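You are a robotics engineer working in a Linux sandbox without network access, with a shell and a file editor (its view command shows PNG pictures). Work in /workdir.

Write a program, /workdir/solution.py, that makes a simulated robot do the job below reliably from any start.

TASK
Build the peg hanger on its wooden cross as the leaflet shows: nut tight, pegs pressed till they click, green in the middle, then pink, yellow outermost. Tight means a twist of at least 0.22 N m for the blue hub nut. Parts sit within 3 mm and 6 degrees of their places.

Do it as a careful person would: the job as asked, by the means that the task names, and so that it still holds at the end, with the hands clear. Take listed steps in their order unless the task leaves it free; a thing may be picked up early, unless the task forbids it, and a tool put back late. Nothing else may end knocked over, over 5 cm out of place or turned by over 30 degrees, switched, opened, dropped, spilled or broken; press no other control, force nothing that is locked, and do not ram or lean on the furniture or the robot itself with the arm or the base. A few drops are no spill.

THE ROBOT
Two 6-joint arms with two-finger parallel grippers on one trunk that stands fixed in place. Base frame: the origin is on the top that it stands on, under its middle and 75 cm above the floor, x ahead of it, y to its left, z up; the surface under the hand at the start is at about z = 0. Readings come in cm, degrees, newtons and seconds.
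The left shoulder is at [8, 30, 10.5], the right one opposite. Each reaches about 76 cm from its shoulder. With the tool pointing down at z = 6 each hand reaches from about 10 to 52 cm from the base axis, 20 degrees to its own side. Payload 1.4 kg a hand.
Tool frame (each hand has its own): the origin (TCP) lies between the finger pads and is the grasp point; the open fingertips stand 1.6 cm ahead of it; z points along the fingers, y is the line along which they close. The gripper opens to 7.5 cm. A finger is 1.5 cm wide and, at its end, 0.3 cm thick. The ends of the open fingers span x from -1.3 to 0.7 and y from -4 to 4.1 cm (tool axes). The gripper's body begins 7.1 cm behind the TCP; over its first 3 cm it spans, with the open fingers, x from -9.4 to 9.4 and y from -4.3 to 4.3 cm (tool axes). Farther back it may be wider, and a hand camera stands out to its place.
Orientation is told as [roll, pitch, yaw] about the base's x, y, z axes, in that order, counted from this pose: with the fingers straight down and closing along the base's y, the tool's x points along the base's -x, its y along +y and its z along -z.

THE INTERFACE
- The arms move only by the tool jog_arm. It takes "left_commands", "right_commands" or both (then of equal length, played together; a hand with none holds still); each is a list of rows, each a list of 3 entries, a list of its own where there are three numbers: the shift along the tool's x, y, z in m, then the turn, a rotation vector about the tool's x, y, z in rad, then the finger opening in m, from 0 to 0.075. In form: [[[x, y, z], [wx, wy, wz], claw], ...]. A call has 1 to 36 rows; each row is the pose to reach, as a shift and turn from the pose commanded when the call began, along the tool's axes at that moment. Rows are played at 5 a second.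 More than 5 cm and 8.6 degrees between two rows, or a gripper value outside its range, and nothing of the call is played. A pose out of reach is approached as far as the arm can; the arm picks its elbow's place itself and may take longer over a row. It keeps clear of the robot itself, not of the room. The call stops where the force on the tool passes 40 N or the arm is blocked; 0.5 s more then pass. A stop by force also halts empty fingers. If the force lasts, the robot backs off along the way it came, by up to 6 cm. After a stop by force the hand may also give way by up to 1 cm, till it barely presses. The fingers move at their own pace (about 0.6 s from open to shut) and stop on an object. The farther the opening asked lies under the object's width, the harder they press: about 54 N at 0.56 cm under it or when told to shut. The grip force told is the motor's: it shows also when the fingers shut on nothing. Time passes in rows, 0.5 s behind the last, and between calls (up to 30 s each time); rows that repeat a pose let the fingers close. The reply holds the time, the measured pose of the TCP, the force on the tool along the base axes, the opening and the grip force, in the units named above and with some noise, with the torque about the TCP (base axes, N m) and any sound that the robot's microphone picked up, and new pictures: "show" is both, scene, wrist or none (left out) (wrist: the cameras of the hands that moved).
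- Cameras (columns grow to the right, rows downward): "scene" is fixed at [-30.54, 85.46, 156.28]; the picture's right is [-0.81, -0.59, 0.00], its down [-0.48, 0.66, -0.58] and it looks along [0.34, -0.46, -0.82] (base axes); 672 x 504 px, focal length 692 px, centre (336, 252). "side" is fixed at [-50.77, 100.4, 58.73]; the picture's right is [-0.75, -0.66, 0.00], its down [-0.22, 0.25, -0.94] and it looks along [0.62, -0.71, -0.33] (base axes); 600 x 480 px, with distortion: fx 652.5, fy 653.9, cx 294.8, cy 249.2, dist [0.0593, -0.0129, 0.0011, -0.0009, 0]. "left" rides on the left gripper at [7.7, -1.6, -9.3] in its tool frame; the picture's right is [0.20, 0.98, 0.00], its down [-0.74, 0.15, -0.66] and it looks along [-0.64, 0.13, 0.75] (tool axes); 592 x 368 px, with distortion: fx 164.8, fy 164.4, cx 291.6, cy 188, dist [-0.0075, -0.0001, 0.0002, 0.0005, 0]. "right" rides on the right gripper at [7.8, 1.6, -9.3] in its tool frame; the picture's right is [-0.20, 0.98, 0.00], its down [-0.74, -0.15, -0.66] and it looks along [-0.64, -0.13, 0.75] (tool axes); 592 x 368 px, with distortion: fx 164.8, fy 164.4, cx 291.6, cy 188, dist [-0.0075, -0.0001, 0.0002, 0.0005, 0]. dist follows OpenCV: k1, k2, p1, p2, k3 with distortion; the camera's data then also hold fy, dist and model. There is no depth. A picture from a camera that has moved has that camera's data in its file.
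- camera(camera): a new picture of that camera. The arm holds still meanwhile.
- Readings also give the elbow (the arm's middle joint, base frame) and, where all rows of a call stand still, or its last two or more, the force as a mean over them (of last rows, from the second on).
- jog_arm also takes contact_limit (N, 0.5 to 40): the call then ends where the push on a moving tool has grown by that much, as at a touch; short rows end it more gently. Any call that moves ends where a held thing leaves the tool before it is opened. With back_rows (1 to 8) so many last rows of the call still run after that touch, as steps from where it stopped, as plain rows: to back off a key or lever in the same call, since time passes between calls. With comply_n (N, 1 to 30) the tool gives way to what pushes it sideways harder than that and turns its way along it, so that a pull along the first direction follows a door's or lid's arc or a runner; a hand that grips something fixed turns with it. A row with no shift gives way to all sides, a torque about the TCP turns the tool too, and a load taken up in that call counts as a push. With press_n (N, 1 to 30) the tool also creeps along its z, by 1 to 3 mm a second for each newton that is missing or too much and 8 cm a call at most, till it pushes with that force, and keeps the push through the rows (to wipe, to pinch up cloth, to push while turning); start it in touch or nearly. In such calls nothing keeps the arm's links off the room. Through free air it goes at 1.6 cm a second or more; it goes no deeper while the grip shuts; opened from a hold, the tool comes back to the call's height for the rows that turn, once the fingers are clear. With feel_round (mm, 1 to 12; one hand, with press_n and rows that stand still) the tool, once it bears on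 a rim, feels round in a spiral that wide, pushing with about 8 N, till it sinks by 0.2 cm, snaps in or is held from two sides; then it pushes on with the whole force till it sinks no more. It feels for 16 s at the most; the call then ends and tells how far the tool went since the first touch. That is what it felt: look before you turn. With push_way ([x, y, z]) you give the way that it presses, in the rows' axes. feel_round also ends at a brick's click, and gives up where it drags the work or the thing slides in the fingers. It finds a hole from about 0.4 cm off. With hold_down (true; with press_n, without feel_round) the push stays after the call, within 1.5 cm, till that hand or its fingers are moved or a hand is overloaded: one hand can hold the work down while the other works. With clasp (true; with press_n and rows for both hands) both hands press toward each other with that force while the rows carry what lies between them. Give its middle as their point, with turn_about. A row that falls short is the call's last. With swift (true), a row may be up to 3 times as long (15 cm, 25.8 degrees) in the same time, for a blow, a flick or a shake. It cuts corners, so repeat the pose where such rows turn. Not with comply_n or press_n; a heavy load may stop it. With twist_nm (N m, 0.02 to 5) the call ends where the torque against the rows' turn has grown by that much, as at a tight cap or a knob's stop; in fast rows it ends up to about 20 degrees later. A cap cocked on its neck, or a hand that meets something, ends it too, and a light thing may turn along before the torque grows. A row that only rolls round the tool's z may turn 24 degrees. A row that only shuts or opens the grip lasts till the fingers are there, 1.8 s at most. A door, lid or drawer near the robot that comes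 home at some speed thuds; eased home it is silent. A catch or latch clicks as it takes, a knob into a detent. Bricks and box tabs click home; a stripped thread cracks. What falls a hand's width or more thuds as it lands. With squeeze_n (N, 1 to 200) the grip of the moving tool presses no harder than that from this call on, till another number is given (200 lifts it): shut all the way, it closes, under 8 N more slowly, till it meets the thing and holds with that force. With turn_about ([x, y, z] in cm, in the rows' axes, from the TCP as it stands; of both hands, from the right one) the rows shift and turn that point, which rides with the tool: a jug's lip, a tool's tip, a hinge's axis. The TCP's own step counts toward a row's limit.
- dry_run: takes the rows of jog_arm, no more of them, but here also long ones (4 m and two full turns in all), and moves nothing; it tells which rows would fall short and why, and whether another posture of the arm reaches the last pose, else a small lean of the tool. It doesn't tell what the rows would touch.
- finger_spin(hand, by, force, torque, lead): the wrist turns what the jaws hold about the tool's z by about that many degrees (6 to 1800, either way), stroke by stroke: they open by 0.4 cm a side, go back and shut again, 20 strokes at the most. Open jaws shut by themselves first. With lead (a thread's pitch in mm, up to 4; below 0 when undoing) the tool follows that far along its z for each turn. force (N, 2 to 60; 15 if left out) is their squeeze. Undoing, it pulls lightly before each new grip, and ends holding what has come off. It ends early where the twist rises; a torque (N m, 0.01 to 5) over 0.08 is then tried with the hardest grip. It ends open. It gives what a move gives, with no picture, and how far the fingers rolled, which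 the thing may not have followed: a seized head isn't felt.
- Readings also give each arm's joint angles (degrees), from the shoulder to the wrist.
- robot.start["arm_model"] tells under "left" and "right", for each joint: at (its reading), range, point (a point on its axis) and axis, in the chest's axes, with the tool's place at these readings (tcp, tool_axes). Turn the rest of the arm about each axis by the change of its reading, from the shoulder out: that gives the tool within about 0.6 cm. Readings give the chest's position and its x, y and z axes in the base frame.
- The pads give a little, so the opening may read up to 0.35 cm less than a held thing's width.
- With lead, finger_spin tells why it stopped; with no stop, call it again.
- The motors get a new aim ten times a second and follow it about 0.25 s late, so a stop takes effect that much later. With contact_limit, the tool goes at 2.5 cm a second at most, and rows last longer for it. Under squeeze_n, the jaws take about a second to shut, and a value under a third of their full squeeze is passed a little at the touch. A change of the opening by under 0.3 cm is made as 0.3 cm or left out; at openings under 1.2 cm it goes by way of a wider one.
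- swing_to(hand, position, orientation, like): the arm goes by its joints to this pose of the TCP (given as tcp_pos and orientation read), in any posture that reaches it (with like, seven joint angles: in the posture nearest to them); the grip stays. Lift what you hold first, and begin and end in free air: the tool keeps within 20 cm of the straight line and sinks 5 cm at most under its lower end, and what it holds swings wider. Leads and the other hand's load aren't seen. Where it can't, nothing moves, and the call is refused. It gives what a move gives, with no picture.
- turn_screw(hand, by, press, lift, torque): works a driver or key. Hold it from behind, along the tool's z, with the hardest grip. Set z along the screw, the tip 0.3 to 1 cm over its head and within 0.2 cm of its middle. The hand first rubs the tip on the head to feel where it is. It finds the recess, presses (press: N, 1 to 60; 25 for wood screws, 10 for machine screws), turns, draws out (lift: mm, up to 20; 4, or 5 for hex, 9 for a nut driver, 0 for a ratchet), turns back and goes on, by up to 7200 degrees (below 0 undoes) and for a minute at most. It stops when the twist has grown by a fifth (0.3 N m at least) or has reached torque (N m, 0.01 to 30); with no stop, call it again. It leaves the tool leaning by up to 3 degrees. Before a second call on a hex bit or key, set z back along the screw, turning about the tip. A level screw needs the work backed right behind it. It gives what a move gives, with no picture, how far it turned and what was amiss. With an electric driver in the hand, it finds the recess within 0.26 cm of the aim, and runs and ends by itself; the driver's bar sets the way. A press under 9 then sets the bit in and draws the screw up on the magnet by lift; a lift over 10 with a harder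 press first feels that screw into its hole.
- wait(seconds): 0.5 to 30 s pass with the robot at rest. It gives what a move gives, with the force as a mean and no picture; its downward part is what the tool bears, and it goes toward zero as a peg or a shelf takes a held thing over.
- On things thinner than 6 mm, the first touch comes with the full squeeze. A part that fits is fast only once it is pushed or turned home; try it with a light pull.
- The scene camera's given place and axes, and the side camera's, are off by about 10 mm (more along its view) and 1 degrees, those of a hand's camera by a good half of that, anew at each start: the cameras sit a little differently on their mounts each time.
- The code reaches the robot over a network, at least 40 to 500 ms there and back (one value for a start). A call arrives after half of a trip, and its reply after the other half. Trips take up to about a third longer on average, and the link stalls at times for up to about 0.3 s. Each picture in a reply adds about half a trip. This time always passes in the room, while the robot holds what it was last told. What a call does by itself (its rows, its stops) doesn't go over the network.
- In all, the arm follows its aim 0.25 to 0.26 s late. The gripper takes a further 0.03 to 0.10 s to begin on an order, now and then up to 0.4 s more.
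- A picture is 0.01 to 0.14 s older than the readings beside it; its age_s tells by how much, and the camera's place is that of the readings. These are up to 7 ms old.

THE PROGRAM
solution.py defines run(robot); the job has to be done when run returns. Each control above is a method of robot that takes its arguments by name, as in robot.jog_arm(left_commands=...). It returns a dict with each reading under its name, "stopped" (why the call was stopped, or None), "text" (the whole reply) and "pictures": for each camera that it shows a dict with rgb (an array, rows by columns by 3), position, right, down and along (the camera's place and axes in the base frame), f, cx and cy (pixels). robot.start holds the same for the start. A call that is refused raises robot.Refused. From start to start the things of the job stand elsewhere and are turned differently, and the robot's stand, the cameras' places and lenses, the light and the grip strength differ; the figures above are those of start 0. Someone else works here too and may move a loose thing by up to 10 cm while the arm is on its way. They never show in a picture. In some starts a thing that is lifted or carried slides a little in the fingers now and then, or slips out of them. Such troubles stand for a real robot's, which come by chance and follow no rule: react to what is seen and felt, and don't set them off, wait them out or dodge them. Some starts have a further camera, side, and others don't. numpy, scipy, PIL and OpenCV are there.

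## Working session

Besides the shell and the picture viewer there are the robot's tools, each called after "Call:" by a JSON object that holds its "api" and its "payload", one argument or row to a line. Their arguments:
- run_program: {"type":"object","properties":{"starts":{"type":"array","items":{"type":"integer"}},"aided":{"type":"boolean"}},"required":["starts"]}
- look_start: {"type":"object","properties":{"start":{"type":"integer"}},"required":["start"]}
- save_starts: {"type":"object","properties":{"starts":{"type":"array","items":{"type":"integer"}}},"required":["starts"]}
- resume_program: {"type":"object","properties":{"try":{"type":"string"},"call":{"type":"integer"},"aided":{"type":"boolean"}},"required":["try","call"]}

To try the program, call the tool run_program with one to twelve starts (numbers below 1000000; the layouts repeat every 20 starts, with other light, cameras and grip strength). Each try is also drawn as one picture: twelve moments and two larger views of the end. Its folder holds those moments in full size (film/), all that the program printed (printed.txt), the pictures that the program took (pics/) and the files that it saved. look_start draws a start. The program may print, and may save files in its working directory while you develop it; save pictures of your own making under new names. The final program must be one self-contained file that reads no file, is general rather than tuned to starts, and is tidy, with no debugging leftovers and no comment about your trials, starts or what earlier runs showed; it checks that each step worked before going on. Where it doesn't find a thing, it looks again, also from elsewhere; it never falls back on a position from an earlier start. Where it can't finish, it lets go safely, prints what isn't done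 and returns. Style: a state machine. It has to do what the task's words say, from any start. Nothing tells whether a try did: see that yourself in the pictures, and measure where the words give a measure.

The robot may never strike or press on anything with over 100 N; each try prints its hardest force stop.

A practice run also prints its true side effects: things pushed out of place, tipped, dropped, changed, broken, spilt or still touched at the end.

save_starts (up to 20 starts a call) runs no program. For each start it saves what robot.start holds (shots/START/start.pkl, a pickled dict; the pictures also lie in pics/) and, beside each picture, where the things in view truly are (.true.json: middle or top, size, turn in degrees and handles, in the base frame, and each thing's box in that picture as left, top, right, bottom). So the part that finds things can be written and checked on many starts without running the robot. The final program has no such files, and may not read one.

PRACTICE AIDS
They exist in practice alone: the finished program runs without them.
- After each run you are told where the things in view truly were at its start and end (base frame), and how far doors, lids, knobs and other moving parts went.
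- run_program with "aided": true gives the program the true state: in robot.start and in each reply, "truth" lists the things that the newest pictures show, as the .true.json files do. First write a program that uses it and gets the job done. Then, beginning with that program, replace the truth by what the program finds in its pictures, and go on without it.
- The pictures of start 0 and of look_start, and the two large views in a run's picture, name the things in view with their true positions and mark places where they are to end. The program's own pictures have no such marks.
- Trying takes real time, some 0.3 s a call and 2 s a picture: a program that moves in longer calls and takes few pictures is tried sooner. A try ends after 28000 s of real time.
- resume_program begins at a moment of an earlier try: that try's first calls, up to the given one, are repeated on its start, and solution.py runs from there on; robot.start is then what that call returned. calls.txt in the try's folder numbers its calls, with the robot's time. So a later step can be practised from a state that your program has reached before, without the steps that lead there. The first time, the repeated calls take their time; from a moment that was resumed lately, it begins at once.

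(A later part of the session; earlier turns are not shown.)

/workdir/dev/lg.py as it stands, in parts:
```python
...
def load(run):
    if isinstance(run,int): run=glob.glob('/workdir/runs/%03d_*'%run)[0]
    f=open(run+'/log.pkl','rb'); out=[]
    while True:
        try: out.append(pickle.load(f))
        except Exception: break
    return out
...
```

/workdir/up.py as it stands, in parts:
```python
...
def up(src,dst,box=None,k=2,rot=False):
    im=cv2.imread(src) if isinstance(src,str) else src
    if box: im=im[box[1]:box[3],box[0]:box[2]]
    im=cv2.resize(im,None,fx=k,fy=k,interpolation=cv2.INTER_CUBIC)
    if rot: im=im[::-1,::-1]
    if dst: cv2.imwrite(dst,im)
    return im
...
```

```bash
cd /workdir && cat dev/dv.py dev/lg.py dev/log.py dev/t6.py up.py; cat solution.py
```

```text
import glob,sys,pickle,json
sys.path.insert(0,'/workdir/dev'); sys.path.insert(0,'/workdir')
for _f in sorted(glob.glob('/workdir/src/*.py')):
    exec(compile(open(_f).read(),_f,'exec'))
import lg
np.set_printoptions(precision=2,suppress=True,linewidth=170)
def draw(pic,bodies,which=None,k=2,reach=0,gain=1.3,box=None):
    im=cv2.resize((pic.rgb[...,::-1]*gain).clip(0,255).astype(np.uint8),None,fx=k,fy=k,interpolation=cv2.INTER_CUBIC)
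    for i in (range(len(bodies)) if which is None else which):
        ids,px,n,a,b=pic.outline(bodies,i,2)
        for p in px: cv2.circle(im,tuple(int(round(((v+.5)*k-.5)*8)) for v in p),5,(0,0,255),-1,cv2.LINE_AA,3)
        if reach:
            ids,px,n,w=pic.match(bodies,i,reach)
            for p in px[w>0]: cv2.circle(im,tuple(int(round(((v+.5)*k-.5)*8)) for v in p),6,(0,255,0),-1,cv2.LINE_AA,3)
    if box: im=im[int(box[1]*k):int(box[3]*k),int(box[0]*k):int(box[2]*k)]
    return np.ascontiguousarray(im[::-1,::-1]) if pic.size[1]==368 else im
def sheet(ims,cols,path='/workdir/v/a.png'):
    h=max(i.shape[0] for i in ims); w=max(i.shape[1] for i in ims)
    ims=[cv2.copyMakeBorder(i,0,h-i.shape[0],0,w-i.shape[1],0) for i in ims]
    while len(ims)%cols: ims.append(ims[0]*0)
    cv2.imwrite(path,np.vstack([np.hstack(ims[i:i+cols]) for i in range(0,len(ims),cols)]))
def tool_read(rd,side):
    return pose(rd[side+'_tcp_pos'],Rotation.from_euler('xyz',rd[side+'_orientation'],degrees=True).as_matrix()@TOOL_DOWN)
import pickle,glob
def load(run):
    if isinstance(run,int): run=glob.glob('/workdir/runs/%03d_*'%run)[0]
    f=open(run+'/log.pkl','rb'); out=[]
    while True:
        try: out.append(pickle.load(f))
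        except Exception: break
    return out
def shots(log,cams=('left','right')):
    """(call index, cam, picture, last readings)"""
    out=[]; rd=None; n=-1
    for name,kw,r in log:
        if r is None: continue
        n+=1
        if 'left_tcp_pos' in r: rd=r
        for c,p in (r.get('pictures') or {}).items():
            if c in cams: out.append((n,c,p,rd))
    return out
class _Log:
    """development only: records every call and reply"""
    def __init__(s,robot):
        s._r=robot; s.start=robot.start; s.Refused=robot.Refused; s.n=0
        import pickle; s._p=pickle; s._f=open('log.pkl','wb'); s._p.dump(('start',{},robot.start),s._f)
    def note(s,kind,data):
        s._p.dump((kind,data,None),s._f); s._f.flush()
    def __getattr__(s,name):
        f=getattr(s._r,name)
        def call(**kw):
            r=f(**kw); s.n+=1
            s._p.dump((name,kw,r),s._f); s._f.flush()
            return r
        return call
exec(open('/workdir/dev/dv.py').read())
import time
HUB={0:(35,4),1:(30,9),2:(30,4),3:(35,9),4:(30,-1),5:(35,9),6:(30,-6),7:(35,-1),8:(35,4),9:(30,14),10:(35,4),11:(35,4),12:(35,14),13:(35,14),14:(30,4),15:(30,-6),16:(35,4),17:(35,4),18:(30,-1),19:(35,4)}
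def truth_parts(s):
    seen={}
    for c in ['scene','left','right','side']:
        for x in json.load(open(f'shots/{s}/pics/000_{c}.true.json'))['things']:
            if 'size' in x: seen[(x['name'],tuple(x['centre']))]=x
    return list(seen.values())
if __name__=='__main__':
  st={}
  for s in range(20):
    d=pickle.load(open(f'shots/{s}/start.pkl','rb')); t=time.time()
    P={c:Picture(d['pictures'][c]) for c in ('left','right','scene')}
    G=board_guesses(list(P.values())); o=[G[0][:2,3]-HUB[s],round(heading(G[0][:,0])),round(time.time()-t,1)]
    for c in ('left','right'):
        p=P[c]; rd=tool_read(d,c); p.pose=inverse(rd)@p.told; g=gripper_shape(7.5)
        f=Fit([(p,[])],[(g,pose())],pose(),spread(0.6,0.6),frame=p.pose,reaches=(20,12,6,3,2))
        p.pose=inverse(f.place)@p.pose
        pegs=[(PEGS[k],pose(a,rot(EZ,90))) for a,k in zip(RACK_STUDS,[PINK,YELLOW,PINK,YELLOW,PINK,YELLOW,PINK,GREEN,YELLOW])]
        f=Fit([(p,[(g,pose())])],[(BOARD,pose()),(ROOM,pose())],inverse(rd)@G[0],spread(1.5,3),frame=pose(),reaches=(24,16,10,6,3,2))
        tool=pose((*HUB[s],0))@inverse(f.place); e=to_twist(inverse(rd)@tool)
        o+=[round(f.support,2),f.hits,e[:3].round(1),np.degrees(e[3:]).round(1)]
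        B=[(g,pose()),(BOARD,f.place),(ROOM,f.place)]+[(a,f.place@b) for a,b in pegs]
        for x in truth_parts(s):
            T=f.place@pose(np.array(x['centre'])-(*HUB[s],0),rot(EZ,x['yaw']))
            if x['tilt']==0 and 'arm' in x['name']: B.append((ARM,T@pose((-4.75,0,-1))))
            if x['tilt']==0 and 'nut' in x['name']: B.append((NUT,T@pose((0,0,-1.5))))
        px=np.stack(np.meshgrid(np.arange(0,592,2.),np.arange(0,260,2.)),-1)
        col=p.render(B,px.reshape(-1,2))[1].reshape(px.shape[:2]); tn=tint(cv2.blur(p.rgb,(2,2))[:260:2,::2])
        for k in range(9):
            m=ndimage.binary_erosion(col==k)
            if m.sum()>12: st.setdefault((s,c),{})[k]=tn[m]
    print(s,*o)
  pickle.dump(st,open('dev/st.pkl','wb'))
import sys,cv2,numpy as np
def up(src,dst,box=None,k=2,rot=False):
    im=cv2.imread(src) if isinstance(src,str) else src
    if box: im=im[box[1]:box[3],box[0]:box[2]]
    im=cv2.resize(im,None,fx=k,fy=k,interpolation=cv2.INTER_CUBIC)
    if rot: im=im[::-1,::-1]
    if dst: cv2.imwrite(dst,im)
    return im
if __name__=='__main__':
    a=sys.argv
    up(a[1],a[2],[int(x) for x in a[4:8]] if len(a)>7 else None,float(a[3]),rot=len(a)in(5,9))
import numpy as np
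from scipy.spatial.transform import Rotation as Rot
R0=np.diag([-1.,1.,-1.])
def ori(rpy): return Rot.from_euler('xyz',rpy,degrees=True).as_matrix()@R0
BASE={'left':np.array([6.,30.,10.5]),'right':np.array([6.,-30.,10.5])}
L1,L2,OFF2,L3,L4,CR=26.4,24.5,6.0,7.39,16.64,4.41
def ik(side,p,R):
    W=p-L4*R[:,2]-CR*R[:,0]-BASE[side]
    az=np.arctan2(W[1],W[0]); e=np.array([np.cos(az),np.sin(az),0]); l=np.array([-e[1],e[0],0]); up=np.array([0,0,1.])
    z=R[:,2]; j5=np.arcsin(z@l); phi=np.arctan2(z@e,z[2])%(2*np.pi)
    r=np.hypot(W[0],W[1])-2-L3*np.sin(phi); h=W[2]-L3*np.cos(phi)
    Lf=np.hypot(L2,OFF2); c=(r*r+h*h-L1*L1-Lf*Lf)/(2*L1*Lf)
    if abs(c)>1: return None
    b=np.arccos(c); j2=np.arctan2(r,h)-np.arctan2(Lf*np.sin(b),L1+Lf*np.cos(b)); j3=b+np.arctan2(OFF2,L2); j4=phi-j2-j3
    x0=np.cos(phi)*e-np.sin(phi)*up; y0=np.cross(z,x0)
    j6=np.arctan2(R[:,0]@y0,R[:,0]@x0)
    return np.degrees([az,j2,j3,j4,j5,j6])
class _Log:
    """development only: records every call and reply"""
    def __init__(s,robot):
        s._r=robot; s.start=robot.start; s.Refused=robot.Refused; s.n=0
        import pickle; s._p=pickle; s._f=open('log.pkl','wb'); s._p.dump(('start',{},robot.start),s._f)
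    def note(s,kind,data):
        s._p.dump((kind,data,None),s._f); s._f.flush()
    def __getattr__(s,name):
        f=getattr(s._r,name)
        def call(**kw):
            r=f(**kw); s.n+=1
            s._p.dump((name,kw,r),s._f); s._f.flush()
            return r
        return call
def lean(side,p,yaw,tilt=0,auto=True,az=None):
    p=np.array(p,float)
    if az is None:
        d=p-BASE[side]; az=np.degrees(np.arctan2(d[1],d[0]))
    ax=np.array([np.sin(np.radians(az)),-np.cos(np.radians(az)),0])
    for t in np.arange(tilt,85,1.0):
        R=Rot.from_rotvec(ax*np.radians(t)).as_matrix()@ori([0,0,yaw])
        q=ik(side,p,R)
        if not auto or (q is not None and q[3]<85): return p,R
    raise Exception('no reach')
class H:
    def __init__(s,robot,side):
        s.r=robot; s.side=side; s.last=robot.start; s.w=0.075
    def pose(s):
        return np.array(s.last[s.side+'_tcp_pos']), ori(s.last[s.side+'_orientation'])
    def rows(s,rows,show='none',**kw):
        s.last=s.r.jog_arm(**{s.side+'_commands':rows},show=show,**kw); return s.last
    def go(s,p,Rb,w=None,step=3.0,show='none',hold=0,**kw):
        if w is not None: s.w=w
        p0,Ra=s.pose()
        d=Ra.T@(np.array(p)-p0); rv=Rot.from_matrix(Ra.T@Rb).as_rotvec()
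        n=max(1,int(np.ceil(max(np.linalg.norm(d)/step,np.degrees(np.linalg.norm(rv))/7))))
        rows=[[list(d*k/n/100),list(rv*k/n),s.w] for k in range(1,n+1)]
        rows+=[rows[-1]]*hold
        s.rows(rows,show,**kw)
        e=s.pose()[0]-p
        print(s.side,'go',np.round(p,1),'err',e.round(2),np.degrees(Rot.from_matrix(s.pose()[1]@Rb.T).as_rotvec()).round(1),s.last[s.side+'_contact_force'],s.last['stopped'],s.last['time'],'SHORT' if 'out of reach' in s.last['text'] else '')
        return s.last
    def to(s,p,yaw,tilt=0,az=None,**kw):
        return s.go(*lean(s.side,p,yaw,tilt,az=az),**kw)
def run(robot):
    robot=_Log(robot)
    L=H(robot,'left'); R=H(robot,'right')
    k=dict(show='wrist',hold=2)
    R.to([30,-35,14],0,**k)
    for w in [0.075,0.05,0.03,0.012,0.0]:
        R.to([30,-35,14],0,w=w,show='wrist',hold=5)
        L.to([39,30,12],0,w=w,show='wrist',hold=5)
    L.w=R.w=0.075
    L.to([30,30,15],0,**k)
    L.to([30,30,15],-60,**k)
    L.to([30,30,15],60,**k)
    L.to([38,38,10],0,**k)
    L.to([33,18,15],-30,**k)
    L.to([36,4,14],-40,**k)
    L.to([38,4,13],0,**k)
    L.to([35,2,13],-90,**k)
    L.to([33,-2,13],-90,**k)
    L.to([30,2,13],-140,**k)
    L.to([30,8,14],-90,**k)
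    L.to([28,4,14],0,**k)
    L.to([28,4,14],50,**k)
    L.to([24,12,12],-40,25,**k)
    L.to([22,24,8],-60,30,**k)
    L.to([22,30,15],-60,10,**k)
    R.to([30,-25,14],0,**k)
    R.to([30,-25,14],90,**k)
    R.to([30,-25,14],-70,**k)
    R.to([39,-21,10.5],0,**k)
    R.to([33,-10,14],40,**k)
    R.to([36,4,14],45,**k)
    R.to([35,6,14],90,**k)
    R.to([38,4,14],0,**k)
    R.to([30,-4,14],120,**k)
    R.to([20,-10,10],30,30,**k)
    R.to([22,-25,10],0,30,**k)
    # grippers look at one another
    R.to([22,-8,16],90,40,az=90,**k)
    L.to([20,8,12],0,w=0.075,**k); robot.camera(camera='right')
    L.to([20,8,12],-90,w=0.075,**k); robot.camera(camera='right')
    L.to([20,8,12],-90,w=0.012,show='wrist',hold=5); robot.camera(camera='right')
    L.to([20,8,12],0,w=0.012,**k); robot.camera(camera='right')
    L.to([20,8,12],55,w=0.012,**k); robot.camera(camera='right')
    robot.camera(camera='side');robot.camera(camera='scene')
    L.to([30,25,12],0,w=0.075,hold=3)
    # small steps
    for ax in range(3):
        for sg in [1,1,1,1,1,1,-1,-1,-1,-1,-1,-1,-1,-1]:
            d=[0,0,0]; d[ax]=0.001*sg
            p=L.pose()[0]; r=L.rows([[d,[0,0,0],L.w]]); print('step',ax,sg,(L.pose()[0]-p).round(2),r['left_orientation'],r['left_contact_force'])
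    print(r['text'])
```

View /workdir/start0/pics/000_scene.png

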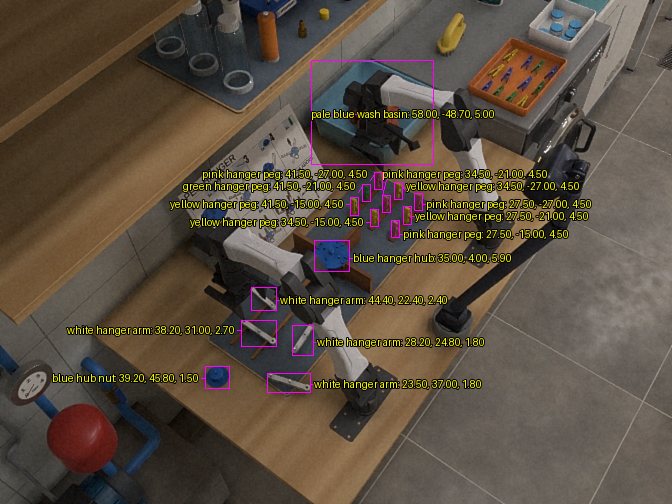

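View /workdir/start0/pics/000_side.png

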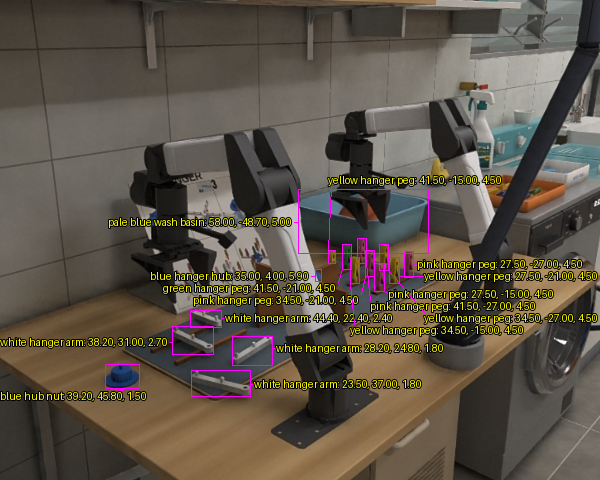

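```bash
cd /workdir && ls runs/003_start0 runs/003_start0/pics | head -100; cat runs/003_start0/printed.txt | tail -20; cat shots/0/pics/000_scene.true.json | head -c 3000
```

```text
runs/003_start0:
calls.txt
film
film.png
log.pkl
pics
printed.txt
solution.py

runs/003_start0/pics:
000_left.json
000_left.png
000_right.json
000_right.png
000_scene.json
000_scene.png
000_side.json
000_side.png
001_right.json
001_right.png
002_right.json
002_right.png
003_left.json
003_left.png
005_right.json
005_right.png
006_left.json
006_left.png
007_right.json
007_right.png
009_left.json
009_left.png
010_right.json
010_right.png
011_left.json
011_left.png
013_right.json
013_right.png
014_left.json
014_left.png
015_left.json
015_left.png
017_left.json
017_left.png
018_left.json
018_left.png
020_left.json
020_left.png
021_left.json
021_left.png
023_left.json
023_left.png
024_left.json
024_left.png
025_left.json
025_left.png
027_left.json
027_left.png
028_left.json
028_left.png
029_left.json
029_left.png
031_left.json
031_left.png
032_left.json
032_left.png
034_left.json
034_left.png
035_left.json
035_left.png
037_left.json
037_left.png
038_right.json
038_right.png
039_right.json
039_right.png
041_right.json
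041_right.png
043_right.json
043_right.png
044_right.json
044_right.png
046_right.json
046_right.png
047_right.json
047_right.png
049_right.json
049_right.png
050_right.json
050_right.png
052_right.json
052_right.png
053_right.json
053_right.png
055_right.json
055_right.png
056_left.json
056_left.png
058_right.json
058_right.png
time: 167.6
left_tcp_pos: [29.99, 25.09, 12.02]
left_orientation: [0.1, 0.1, 0.5]
left_contact_force: [-1.0, 0.5, -0.9]
left_torque: [0.01, -0.01, -0.03]
left_width: 7.48
left_gripper_force: 0.0
left_joint angles: [9.8, 3.6, 0.0, 102.0, 74.5, 90.1, 10.3]
left_elbow: [9.6, 29.4, 36.92]
right_tcp_pos: [22.09, -7.89, 15.91]
right_orientation: [0.6, -40.1, 89.4]
right_contact_force: [-0.1, -0.1, -0.3]
right_torque: [0.02, -0.05, -0.03]
right_width: 7.48
right_gripper_force: 0.2
right_joint angles: [42.4, -19.5, 0.0, 117.6, 52.6, 61.4, -39.6]
right_elbow: [1.0, -34.61, 35.41]
left joints allow a turn about the tool's z of: [130.0, -110.0]
chest position: [0.01, -0.01, 10.51]
chest axes: [[1.0, 0.0, 0.0], [0.0, 1.0, 0.0], [0.0, 0.0, 1.0]]
{"time_s": 0.0, "things": [{"name": "white hanger arm", "centre": [23.5, 37.0, 1.8], "size": [11.1, 1.6, 2.0], "yaw": 17.0, "tilt": 0, "foot_top_z": [0.8, 2.8], "box": [267, 373, 310, 392]}, {"name": "white hanger arm", "centre": [44.4, 22.4, 2.4], "size": [11.1, 1.6, 2.0], "yaw": 170.0, "tilt": 8, "foot_top_z": [0.6, 4.2], "box": [251, 287, 276, 310]}, {"name": "white hanger arm", "centre": [38.2, 31.0, 2.7], "size": [11.1, 1.6, 2.0], "yaw": 0.0, "tilt": 0, "foot_top_z": [1.7, 3.7], "box": [241, 320, 276, 346]}, {"name": "white hanger arm", "centre": [28.2, 24.8, 1.8], "size": [11.1, 1.6, 2.0], "yaw": 97.0, "tilt": 0, "foot_top_z": [0.8, 2.8], "box": [292, 325, 313, 355]}, {"name": "blue hub nut", "centre": [39.2, 45.8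, 1.5], "size": [5.8, 5.8, 3.0], "yaw": -36.0, "tilt": 0, "foot_top_z": [0.0, 3.0], "box": [205, 366, 229, 388]}, {"name": "green hanger peg", "centre": [41.5, -21.0, 4.5], "size": [2.1, 1.3, 6.2], "yaw": -90.0, "tilt": 0, "foot_top_z": [1.4, 7.6], "box": [362, 184, 370, 201]}, {"name": "pink hanger peg", "centre": [27.5, -15.0, 4.5], "size": [2.1, 1.3, 6.2], "yaw": -90.0, "tilt": 0, "foot_top_z": [1.4, 7.6], "box": [391, 220, 399, 237]}, {"name": "pink hanger peg", "centre": [27.5, -27.0, 4.5], "size": [2.1, 1.3, 6.2], "yaw": -90.0, "tilt": 0, "foot_top_z": [1.4, 7.6], "box": [414, 193, 422, 210]}, {"name": "pink hanger peg", "centre": [34.5, -21.0, 4.5], "size": [2.1, 1.3, 6.2], "yaw": -90.0, "tilt": 0, "foot_top_z": [1.4, 7.6], "box": [382, 195, 390, 212]}, {"name": "pink hanger peg", "centre": [41.5, -27.0, 4.5], "size": [2.1, 1.3, 6.2], "yaw": -90.0, "tilt": 0, "foot_top_z": [1.4, 7.6], "box": [374, 172, 382, 189]}, {"name": "yellow hanger peg", "centre": [27.5, -21.0, 4.5], "size": [2.1, 1.3, 6.2], "yaw": -90.0, "tilt": 0, "foot_top_z": [1.4, 7.6], "box": [403, 206, 411, 224]}, {"name": "yellow hanger peg", "centre": [34.5, -15.0, 4.5], "size": [2.1, 1.3, 6.2], "yaw": -90.0, "tilt": 0, "foot_top_z": [1.4, 7.6], "box": [370, 209, 378, 226]}, {"name": "yellow hanger peg", "centre": [34.5, -27.0, 4.5], "size": [2.1, 1.3, 6.2], "yaw": -90.0, "tilt": 0, "foot_top_z": [1.4, 7.6], "box": [394, 182, 402, 199]}, {"name": "yellow hanger peg", "centre": [41.5, -15.0, 4.5], "size": [2.1, 1.3, 6.2], "yaw": -90.0, "tilt": 0, "foot_top_z": [1.4, 7.6], "box": [350, 197, 358, 215]}, {"name": "blue hanger hub", "centre": [35.0, 4.0, 5.9], "size": [9.2, 9.2, 9.4], "yaw": -90.0, "tilt": 0, "foot_top_z": [1.2, 10.6], "box": [314, 240, 349, 271]}, {"name": "pale blue wash basin", "centre":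 [58.0, -48.7, 5.0], "size": [30.0, 29.0, 10.0], "yaw": -90.0, "tilt": 0, "foot_top_z": [0.0, 10.0], "box": [311, 60, 433, 164]}]}
```

```bash
cd /workdir && python -c "
import cv2,numpy as np
from up import up
ims=[up('runs/003_start0/pics/%s.png'%n,None,None,1.5,True) for n in ['000_left','015_left','024_left','025_left','043_right','047_right']]
cv2.imwrite('v/a.png',np.vstack([np.hstack(ims[i:i+2]) for i in (0,2,4)]))
"; cat runs/003_start0/calls.txt | head -60
```

```text
1 1.9 s jog_arm
2 3.9 s jog_arm
3 6.0 s jog_arm
4 8.0 s jog_arm
5 10.1 s jog_arm
6 12.2 s jog_arm
7 14.3 s jog_arm
8 16.3 s jog_arm
9 18.4 s jog_arm
10 20.4 s jog_arm
11 22.4 s jog_arm
12 24.5 s jog_arm
13 27.5 s jog_arm
14 32.4 s jog_arm
15 35.4 s jog_arm
16 38.3 s jog_arm
17 40.5 s jog_arm
18 43.0 s jog_arm
19 46.9 s jog_arm
20 48.5 s jog_arm
21 51.4 s jog_arm
22 54.2 s jog_arm
23 58.1 s jog_arm
24 61.0 s jog_arm
25 65.0 s jog_arm
26 66.7 s jog_arm
27 68.7 s jog_arm
28 70.8 s jog_arm
29 74.6 s jog_arm
30 80.5 s jog_arm
31 83.7 s jog_arm
32 86.2 s jog_arm
33 88.6 s jog_arm
34 91.2 s jog_arm
35 95.0 s jog_arm
36 99.9 s jog_arm
37 103.9 s jog_arm
38 106.3 s jog_arm
39 110.3 s jog_arm
40 113.3 s jog_arm
41 113.7 s camera
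42 116.1 s jog_arm
43 116.5 s camera
44 117.6 s jog_arm
45 117.9 s camera
46 120.8 s jog_arm
47 121.1 s camera
48 124.0 s jog_arm
49 124.3 s camera
50 124.7 s camera
51 125.0 s camera
52 128.0 s jog_arm
53 128.9 s jog_arm
54 129.9 s jog_arm
55 130.8 s jog_arm
56 131.7 s jog_arm
57 132.7 s jog_arm
58 133.6 s jog_arm
59 134.5 s jog_arm
60 135.5 s jog_arm
```

View /workdir/v/a.png

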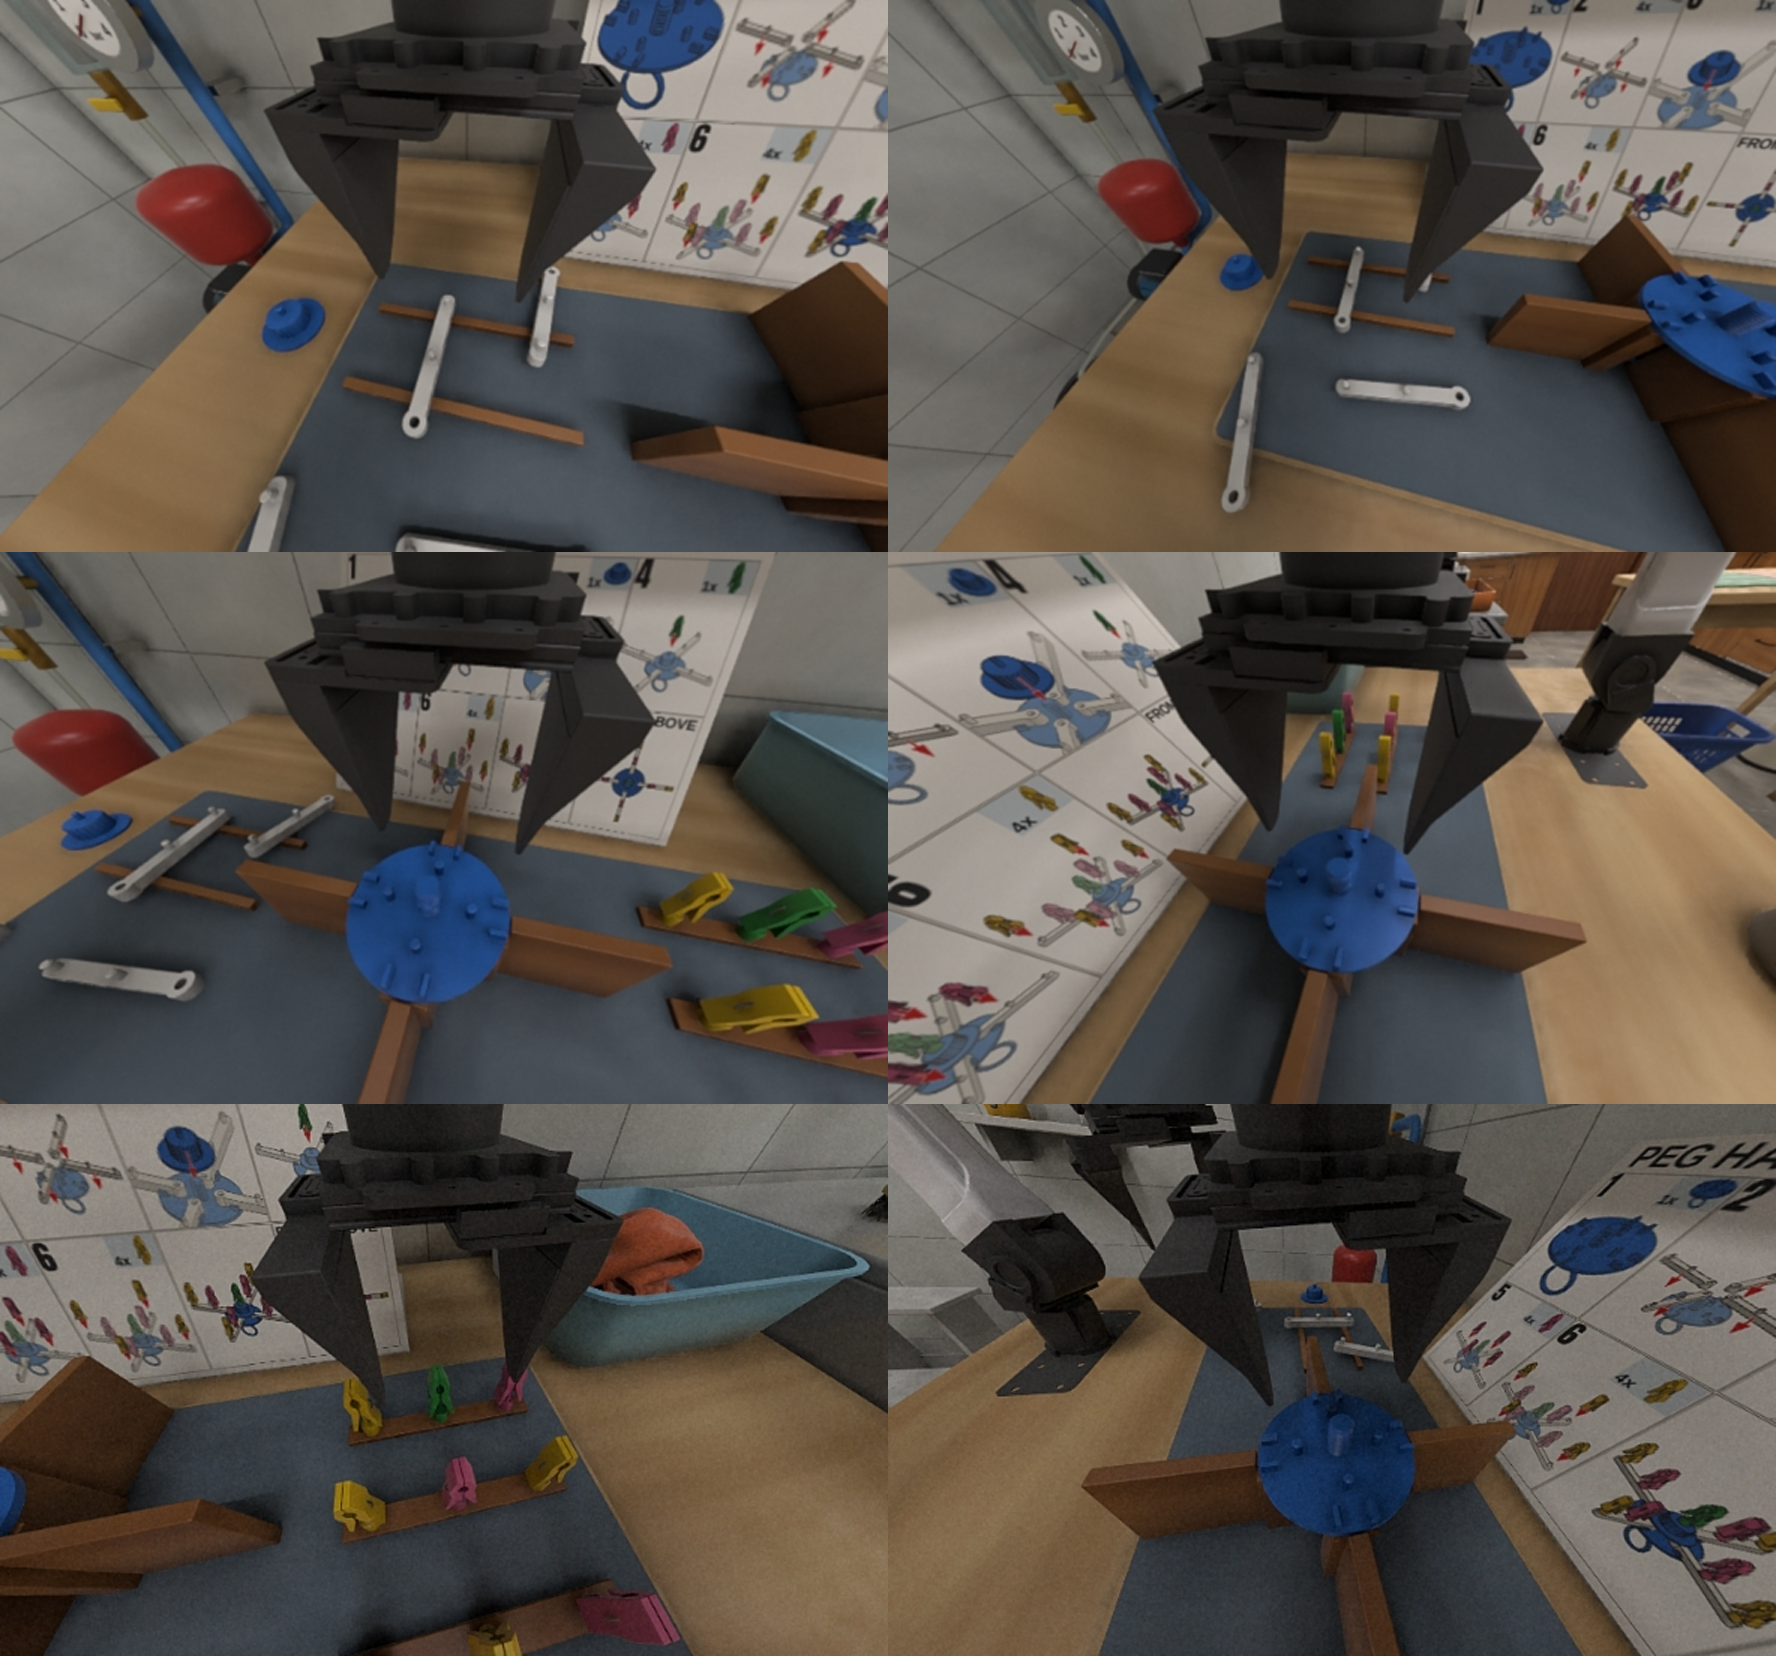

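```bash
cd /workdir && grep -E "^(left|right) go|^step" runs/003_start0/printed.txt | cut -c1-170; python - <<'E'
import pickle
d=pickle.load(open('shots/0/start.pkl','rb'))
print(d.keys()); print(d['pictures']['left'].keys()); print({k:v for k,v in d['pictures']['left'].items() if k!='rgb'}); print(d['arm_model']['left'])
E
```

```text
right go [ 30. -35.  14.] err [ 0.09  0.22 -0.17] [ 0.1  0.2 -0.1] [0.9, -1.1, 0.4] None 1.9 
right go [ 30. -35.  14.] err [-0.02 -0.01 -0.12] [ 0.1  0.3 -0.1] [0.2, 0.3, 0.4] None 3.9 
left go [39. 30. 12.] err [ 0.03 -0.07 -0.19] [-0.1  0.4  0. ] [2.8, -0.6, 0.8] None 6.0 
right go [ 30. -35.  14.] err [-0.05 -0.07  0.01] [-0.  -0.1 -0.1] [0.2, 0.6, -0.6] None 8.0 
left go [39. 30. 12.] err [-0.05  0.01  0.01] [-0.  -0.1 -0.1] [1.0, -0.6, -0.8] None 10.1 
right go [ 30. -35.  14.] err [-0.03 -0.08  0.03] [-0.2 -0.1  0.2] [0.1, -0.1, -1.1] None 12.2 
left go [39. 30. 12.] err [-0.08  0.04  0.01] [0.1 0.  0. ] [-1.3, -0.4, -0.2] None 14.3 
right go [ 30. -35.  14.] err [ 0.   -0.05  0.06] [ 0.  -0.2  0.1] [-0.8, -0.1, -1.7] None 16.3 
left go [39. 30. 12.] err [0.05 0.   0.18] [ 0.2 -0.3 -0.1] [-1.2, 0.2, -1.0] None 18.4 
right go [ 30. -35.  14.] err [ 0.02 -0.01  0.08] [ 0.  -0.2  0.2] [-0.8, 0.5, 0.5] None 20.4 
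left go [39. 30. 12.] err [0.1  0.01 0.14] [ 0.  -0.4  0. ] [-0.1, -0.6, 0.6] None 22.4 
left go [30. 30. 15.] err [ 0.    0.03 -0.11] [-0.1  0.2  0. ] [0.9, -0.1, 0.7] None 24.5 
left go [30. 30. 15.] err [ 0.09  0.   -0.08] [-0.   0.2  0.5] [1.0, -0.1, 0.9] None 27.5 
left go [30. 30. 15.] err [-0.02 -0.11  0.08] [-0.   0.1 -0.7] [0.2, -0.9, 0.8] None 32.4 
left go [38. 38. 10.] err [-0.15 -0.01  0.13] [ 0.  -0.2  0.4] [1.0, 0.8, 0.2] None 35.4 
left go [33. 18. 15.] err [-0.01  0.08 -0.1 ] [-0.2 -0.1  0.1] [1.6, -1.2, 1.5] None 38.3 
left go [36.  4. 14.] err [0.02 0.37 0.03] [-0.3 -0.   0.1] [-1.7, 1.6, -1.1] None 40.5 
left go [38.  4. 13.] err [-0.19 -0.42  0.06] [ 0.5 -0.  -0.5] [0.6, -1.4, 1.0] None 43.0 
left go [35.  2. 13.] err [ 0.22  0.19 -0.34] [0.2 0.6 0.8] [1.3, -2.0, 1.3] None 46.9 
left go [33. -2. 13.] err [-0.17 -0.03  0.09] [-0.2 -0.2 -0.6] [0.1, -0.8, 0.6] None 48.5 
left go [30.  2. 13.] err [ 0.16  0.   -0.05] [0.2 0.1 0.4] [0.4, -0.4, 0.2] None 51.4 
left go [30.  8. 14.] err [-0.03 -0.29 -0.06] [ 0.   0.  -0.6] [0.4, -2.0, 1.1] None 54.2 
left go [28.  4. 14.] err [0.13 0.06 0.11] [ 0.   0.1 -0.4] [0.9, -1.4, 0.5] None 58.1 
left go [28.  4. 14.] err [-0.14  0.17 -0.11] [-0.1  0.1  0.3] [1.1, -1.3, 0.7] None 61.0 
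left go [24. 12. 12.] err [-0.02 -0.08  0.21] [ 0.3 -0.4  0.7] [-0.4, -0.3, 1.7] None 65.0 
left go [22. 24.  8.] err [ 0.47 -3.49  1.15] [-4.4  4.3  4.3] [0.0, -1.0, 2.1] None 66.7 SHORT
left go [22. 30. 15.] err [ 0.08 -0.13 -0.26] [-0.1 -0.4 -0.1] [-0.8, -0.4, 0.0] None 68.7 
right go [ 30. -25.  14.] err [-0.04 -0.13  0.05] [0.1 0.2 0.1] [-1.0, -0.1, -0.8] None 70.8 
right go [ 30. -25.  14.] err [0.21 0.13 0.01] [-0.1  0.  -0.6] [2.4, -0.1, 0.5] None 74.6 
right go [ 30. -25.  14.] err [ 0.04  0.05 -0.06] [-0.1 -0.   0.7] [1.2, -0.2, 0.1] None 80.5 
right go [ 39.  -21.   10.5] err [-0.17 -0.21  0.12] [ 0.1 -0.2 -1. ] [-2.1, 0.1, 0.2] None 83.7 
right go [ 33. -10.  14.] err [-0.13 -0.06 -0.03] [0.4 0.  0.4] [-2.5, -2.9, -1.7] None 86.2 
right go [36.  4. 14.] err [0.09 0.15 0.32] [ 0.1 -0.1  0.3] [0.2, 1.3, 0.3] None 88.6 
right go [35.  6. 14.] err [-0.14 -0.12 -0.87] [-0.8  0.7 -0.4] [1.5, 2.5, 0.8] None 91.2 
right go [38.  4. 14.] err [-0.03  0.21  0.24] [ 0.1 -0.6  1. ] [1.5, 1.9, 1.0] None 95.0 
right go [30. -4. 14.] err [ 0.07 -0.04  0.15] [ 0.3  0.4 -1.2] [1.8, 1.1, 1.1] None 99.9 
right go [ 20. -10.  10.] err [ 0.08 -0.11  0.1 ] [ 0.1 -0.   0.8] [1.8, 0.3, 0.4] None 103.9 
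right go [ 22. -25.  10.] err [-0.12 -0.07  0.09] [-0.3 -0.9 -0.4] [0.8, 1.0, 0.3] None 106.3 
right go [22. -8. 16.] err [ 0.04  0.01 -0.18] [ 0.   0.5 -0.5] [-0.7, -0.1, -1.5] None 110.3 
left go [20.  8. 12.] err [0.11 0.54 0.18] [0.3 0.1 0.1] [-1.1, 1.9, -0.4] None 113.3 
left go [20.  8. 12.] err [-0.02  0.09  0.12] [ 0.1  0.  41.2] [-0.3, 0.4, 1.0] None 116.1 SHORT
left go [20.  8. 12.] err [-0.02  0.07  0.13] [ 0.1  0.  40.9] [0.7, 1.5, -0.9] None 117.6 SHORT
left go [20.  8. 12.] err [ 0.   -0.23 -0.07] [ 0.   0.  -0.6] [-0.8, -0.2, -0.2] None 120.8 
left go [20.  8. 12.] err [ 0.09 -0.15  0.03] [-0.1 -0.1 -0.1] [1.1, -1.7, 0.2] None 124.0 
left go [30. 25. 12.] err [-0.36  0.18 -0.04] [0.1 0.  0.5] [-0.8, 0.4, -0.5] None 128.0 
step 0 1 [0.01 0.06 0.01] [0.1, 0.0, 0.5] [0.1, -1.1, 0.5]
step 0 1 [-0.01 -0.03  0.  ] [0.1, 0.0, 0.5] [-0.6, 0.3, 0.1]
step 0 1 [-0.02 -0.01 -0.01] [0.1, 0.0, 0.5] [0.6, 0.2, 0.9]
step 0 1 [-0.12 -0.07 -0.05] [0.1, 0.1, 0.3] [2.9, -0.2, 1.7]
step 0 1 [-0.2   0.06 -0.04] [0.2, 0.2, 0.4] [2.4, 0.3, 1.2]
step 0 1 [-0.01  0.03 -0.01] [0.2, 0.3, 0.4] [1.4, -0.2, 0.4]
step 0 -1 [0. 0. 0.] [0.2, 0.3, 0.4] [1.5, -0.1, 0.1]
step 0 -1 [0. 0. 0.] [0.2, 0.3, 0.5] [-2.7, -0.1, -0.7]
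step 0 -1 [0.09 0.01 0.05] [0.1, 0.1, 0.5] [-1.0, -0.5, -0.8]
step 0 -1 [ 0.17 -0.04  0.02] [0.1, 0.1, 0.5] [-1.4, 0.0, -1.0]
step 0 -1 [0.   0.01 0.01] [0.1, 0.1, 0.5] [-1.3, -0.5, -0.1]
step 0 -1 [0.08 0.01 0.01] [0.1, 0.1, 0.5] [-0.6, -0.1, -0.7]
step 0 -1 [ 0.08 -0.01 -0.01] [0.1, 0.1, 0.5] [-1.4, -0.4, -0.6]
step 0 -1 [ 0.12 -0.01 -0.02] [0.1, 0.1, 0.5] [-1.1, -0.3, -0.8]
step 1 1 [0.04 0.11 0.  ] [0.1, 0.0, 0.5] [-0.6, 0.4, 0.5]
step 1 1 [0.01 0.11 0.02] [0.1, 0.0, 0.6] [-1.1, 0.3, -0.3]
step 1 1 [-0.01  0.07  0.01] [0.1, 0.0, 0.6] [-0.7, -0.1, -1.2]
step 1 1 [ 0.05  0.09 -0.01] [0.1, 0.0, 0.6] [0.6, -0.8, 0.0]
step 1 1 [0.03 0.1  0.  ] [0.1, 0.0, 0.6] [-0.6, -1.0, -0.3]
step 1 1 [0.   0.07 0.02] [0.1, 0.0, 0.6] [1.5, -0.2, -0.8]
step 1 -1 [-0.01 -0.03  0.  ] [0.1, 0.0, 0.5] [0.1, -0.8, 1.0]
step 1 -1 [ 0.   -0.05 -0.02] [0.1, 0.0, 0.4] [-1.0, 1.0, -1.4]
step 1 -1 [-0.02 -0.06  0.03] [0.1, 0.0, 0.5] [-0.8, 0.2, -0.5]
step 1 -1 [-0.01 -0.11 -0.03] [0.1, 0.0, 0.5] [-0.6, 0.7, 0.9]
step 1 -1 [0. 0. 0.] [0.1, 0.0, 0.5] [-0.6, 0.3, -0.2]
step 1 -1 [ 0.01 -0.13  0.  ] [0.1, 0.0, 0.5] [-0.7, 0.4, -0.8]
step 1 -1 [ 0.02 -0.07 -0.02] [0.1, 0.1, 0.5] [-1.7, 0.1, -1.1]
step 1 -1 [ 0.06 -0.17  0.08] [0.1, 0.0, 0.5] [-0.8, 1.4, -0.9]
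step 2 1 [ 0.03  0.   -0.01] [0.1, -0.1, 0.5] [-1.0, -0.2, -0.4]
step 2 1 [ 0.04  0.01 -0.02] [0.1, -0.2, 0.5] [0.4, -0.2, -0.2]
step 2 1 [-0.08 -0.03 -0.17] [0.1, -0.1, 0.5] [-0.1, 0.0, 0.7]
step 2 1 [-0.01  0.    0.  ] [0.1, 0.0, 0.5] [0.7, 0.5, 0.4]
step 2 1 [ 0.06 -0.04 -0.2 ] [0.1, -0.1, 0.5] [2.6, 0.6, 0.6]
step 2 1 [ 0.05 -0.01 -0.05] [0.1, -0.1, 0.5] [1.0, 0.6, 2.0]
step 2 -1 [-0.02  0.02  0.  ] [0.1, -0.1, 0.5] [-0.3, 0.7, 0.8]
step 2 -1 [-0.02  0.01  0.01] [0.1, -0.1, 0.5] [-0.4, 0.3, -0.1]
step 2 -1 [0.01 0.   0.  ] [0.1, -0.1, 0.5] [-0.1, 0.1, 0.3]
step 2 -1 [-0.06  0.03  0.02] [0.1, 0.1, 0.6] [-0.4, -0.4, -0.4]
step 2 -1 [0.04 0.05 0.19] [0.1, 0.1, 0.6] [-2.8, 0.9, -1.3]
step 2 -1 [-0.01 -0.03  0.08] [0.1, 0.1, 0.6] [-1.0, 0.2, -0.8]
step 2 -1 [ 0.01  0.   -0.01] [0.1, 0.1, 0.6] [-0.5, -0.1, -0.7]
step 2 -1 [-0.05 -0.04  0.18] [0.1, 0.1, 0.5] [-1.0, 0.5, -0.9]
dict_keys(['stopped', 'text', 'time', 'left_tcp_pos', 'left_orientation', 'left_contact_force', 'left_torque', 'left_width', 'left_gripper_force', 'left_joint angles', 'left_elbow', 'right_tcp_pos', 'right_orientation', 'right_contact_force', 'right_torque', 'right_width', 'right_gripper_force', 'right_joint angles', 'right_elbow', 'chest position', 'chest axes', 'pictures', 'arm_model'])
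dict_keys(['position', 'right', 'down', 'along', 'f', 'cx', 'cy', 'fy', 'dist', 'model', 'age_s', 'rgb'])
{'position': array([32.13, 28.02, 21.17]), 'right': array([-2.04e-01,  9.79e-01, -6.00e-04]), 'down': array([0.748 , 0.1562, 0.645 ]), 'along': array([ 0.6315,  0.1311, -0.7642]), 'f': 164.8, 'cx': 291.6, 'cy': 188.0, 'fy': 164.4, 'dist': array([-0.0075, -0.0001,  0.0002,  0.0005,  0.    ]), 'model': 'radial', 'age_s': 0.034}
{'at': [0.4, 25.19, 0.0, 75.65, 79.98, 89.8, 0.41], 'range': [[-148.0, 173.0], [-88.0, 118.0], [0.0, 0.0], [2.0, 175.0], [-88.0, 88.0], [2.0, 178.0], [-118.0, 118.0]], 'point': [[6.0, 30.0, -4.09], [8.0, 29.98, 0.0], [8.0, 29.98, 0.0], [19.23, 29.9, 23.89], [44.43, 29.73, 25.18], [48.27, 29.7, 17.73], [44.27, 29.72, 14.25]], 'axis': [[0.0, 0.0, -1.0], [0.007, 1.0, 0.0], [0.0, 0.0, 0.0], [0.007, 1.0, 0.0], [0.007, 1.0, 0.0], [0.9999, -0.007, -0.0143], [0.0143, 0.0033, 0.9999]], 'slides': [False, False, False, False, False, False, False], 'tcp': [39.68, 29.67, 1.22], 'tool_axes': [[-0.9999, -0.0001, 0.0143], [-0.0002, 1.0, -0.0033], [-0.0143, -0.0033, -0.9999]]}
```

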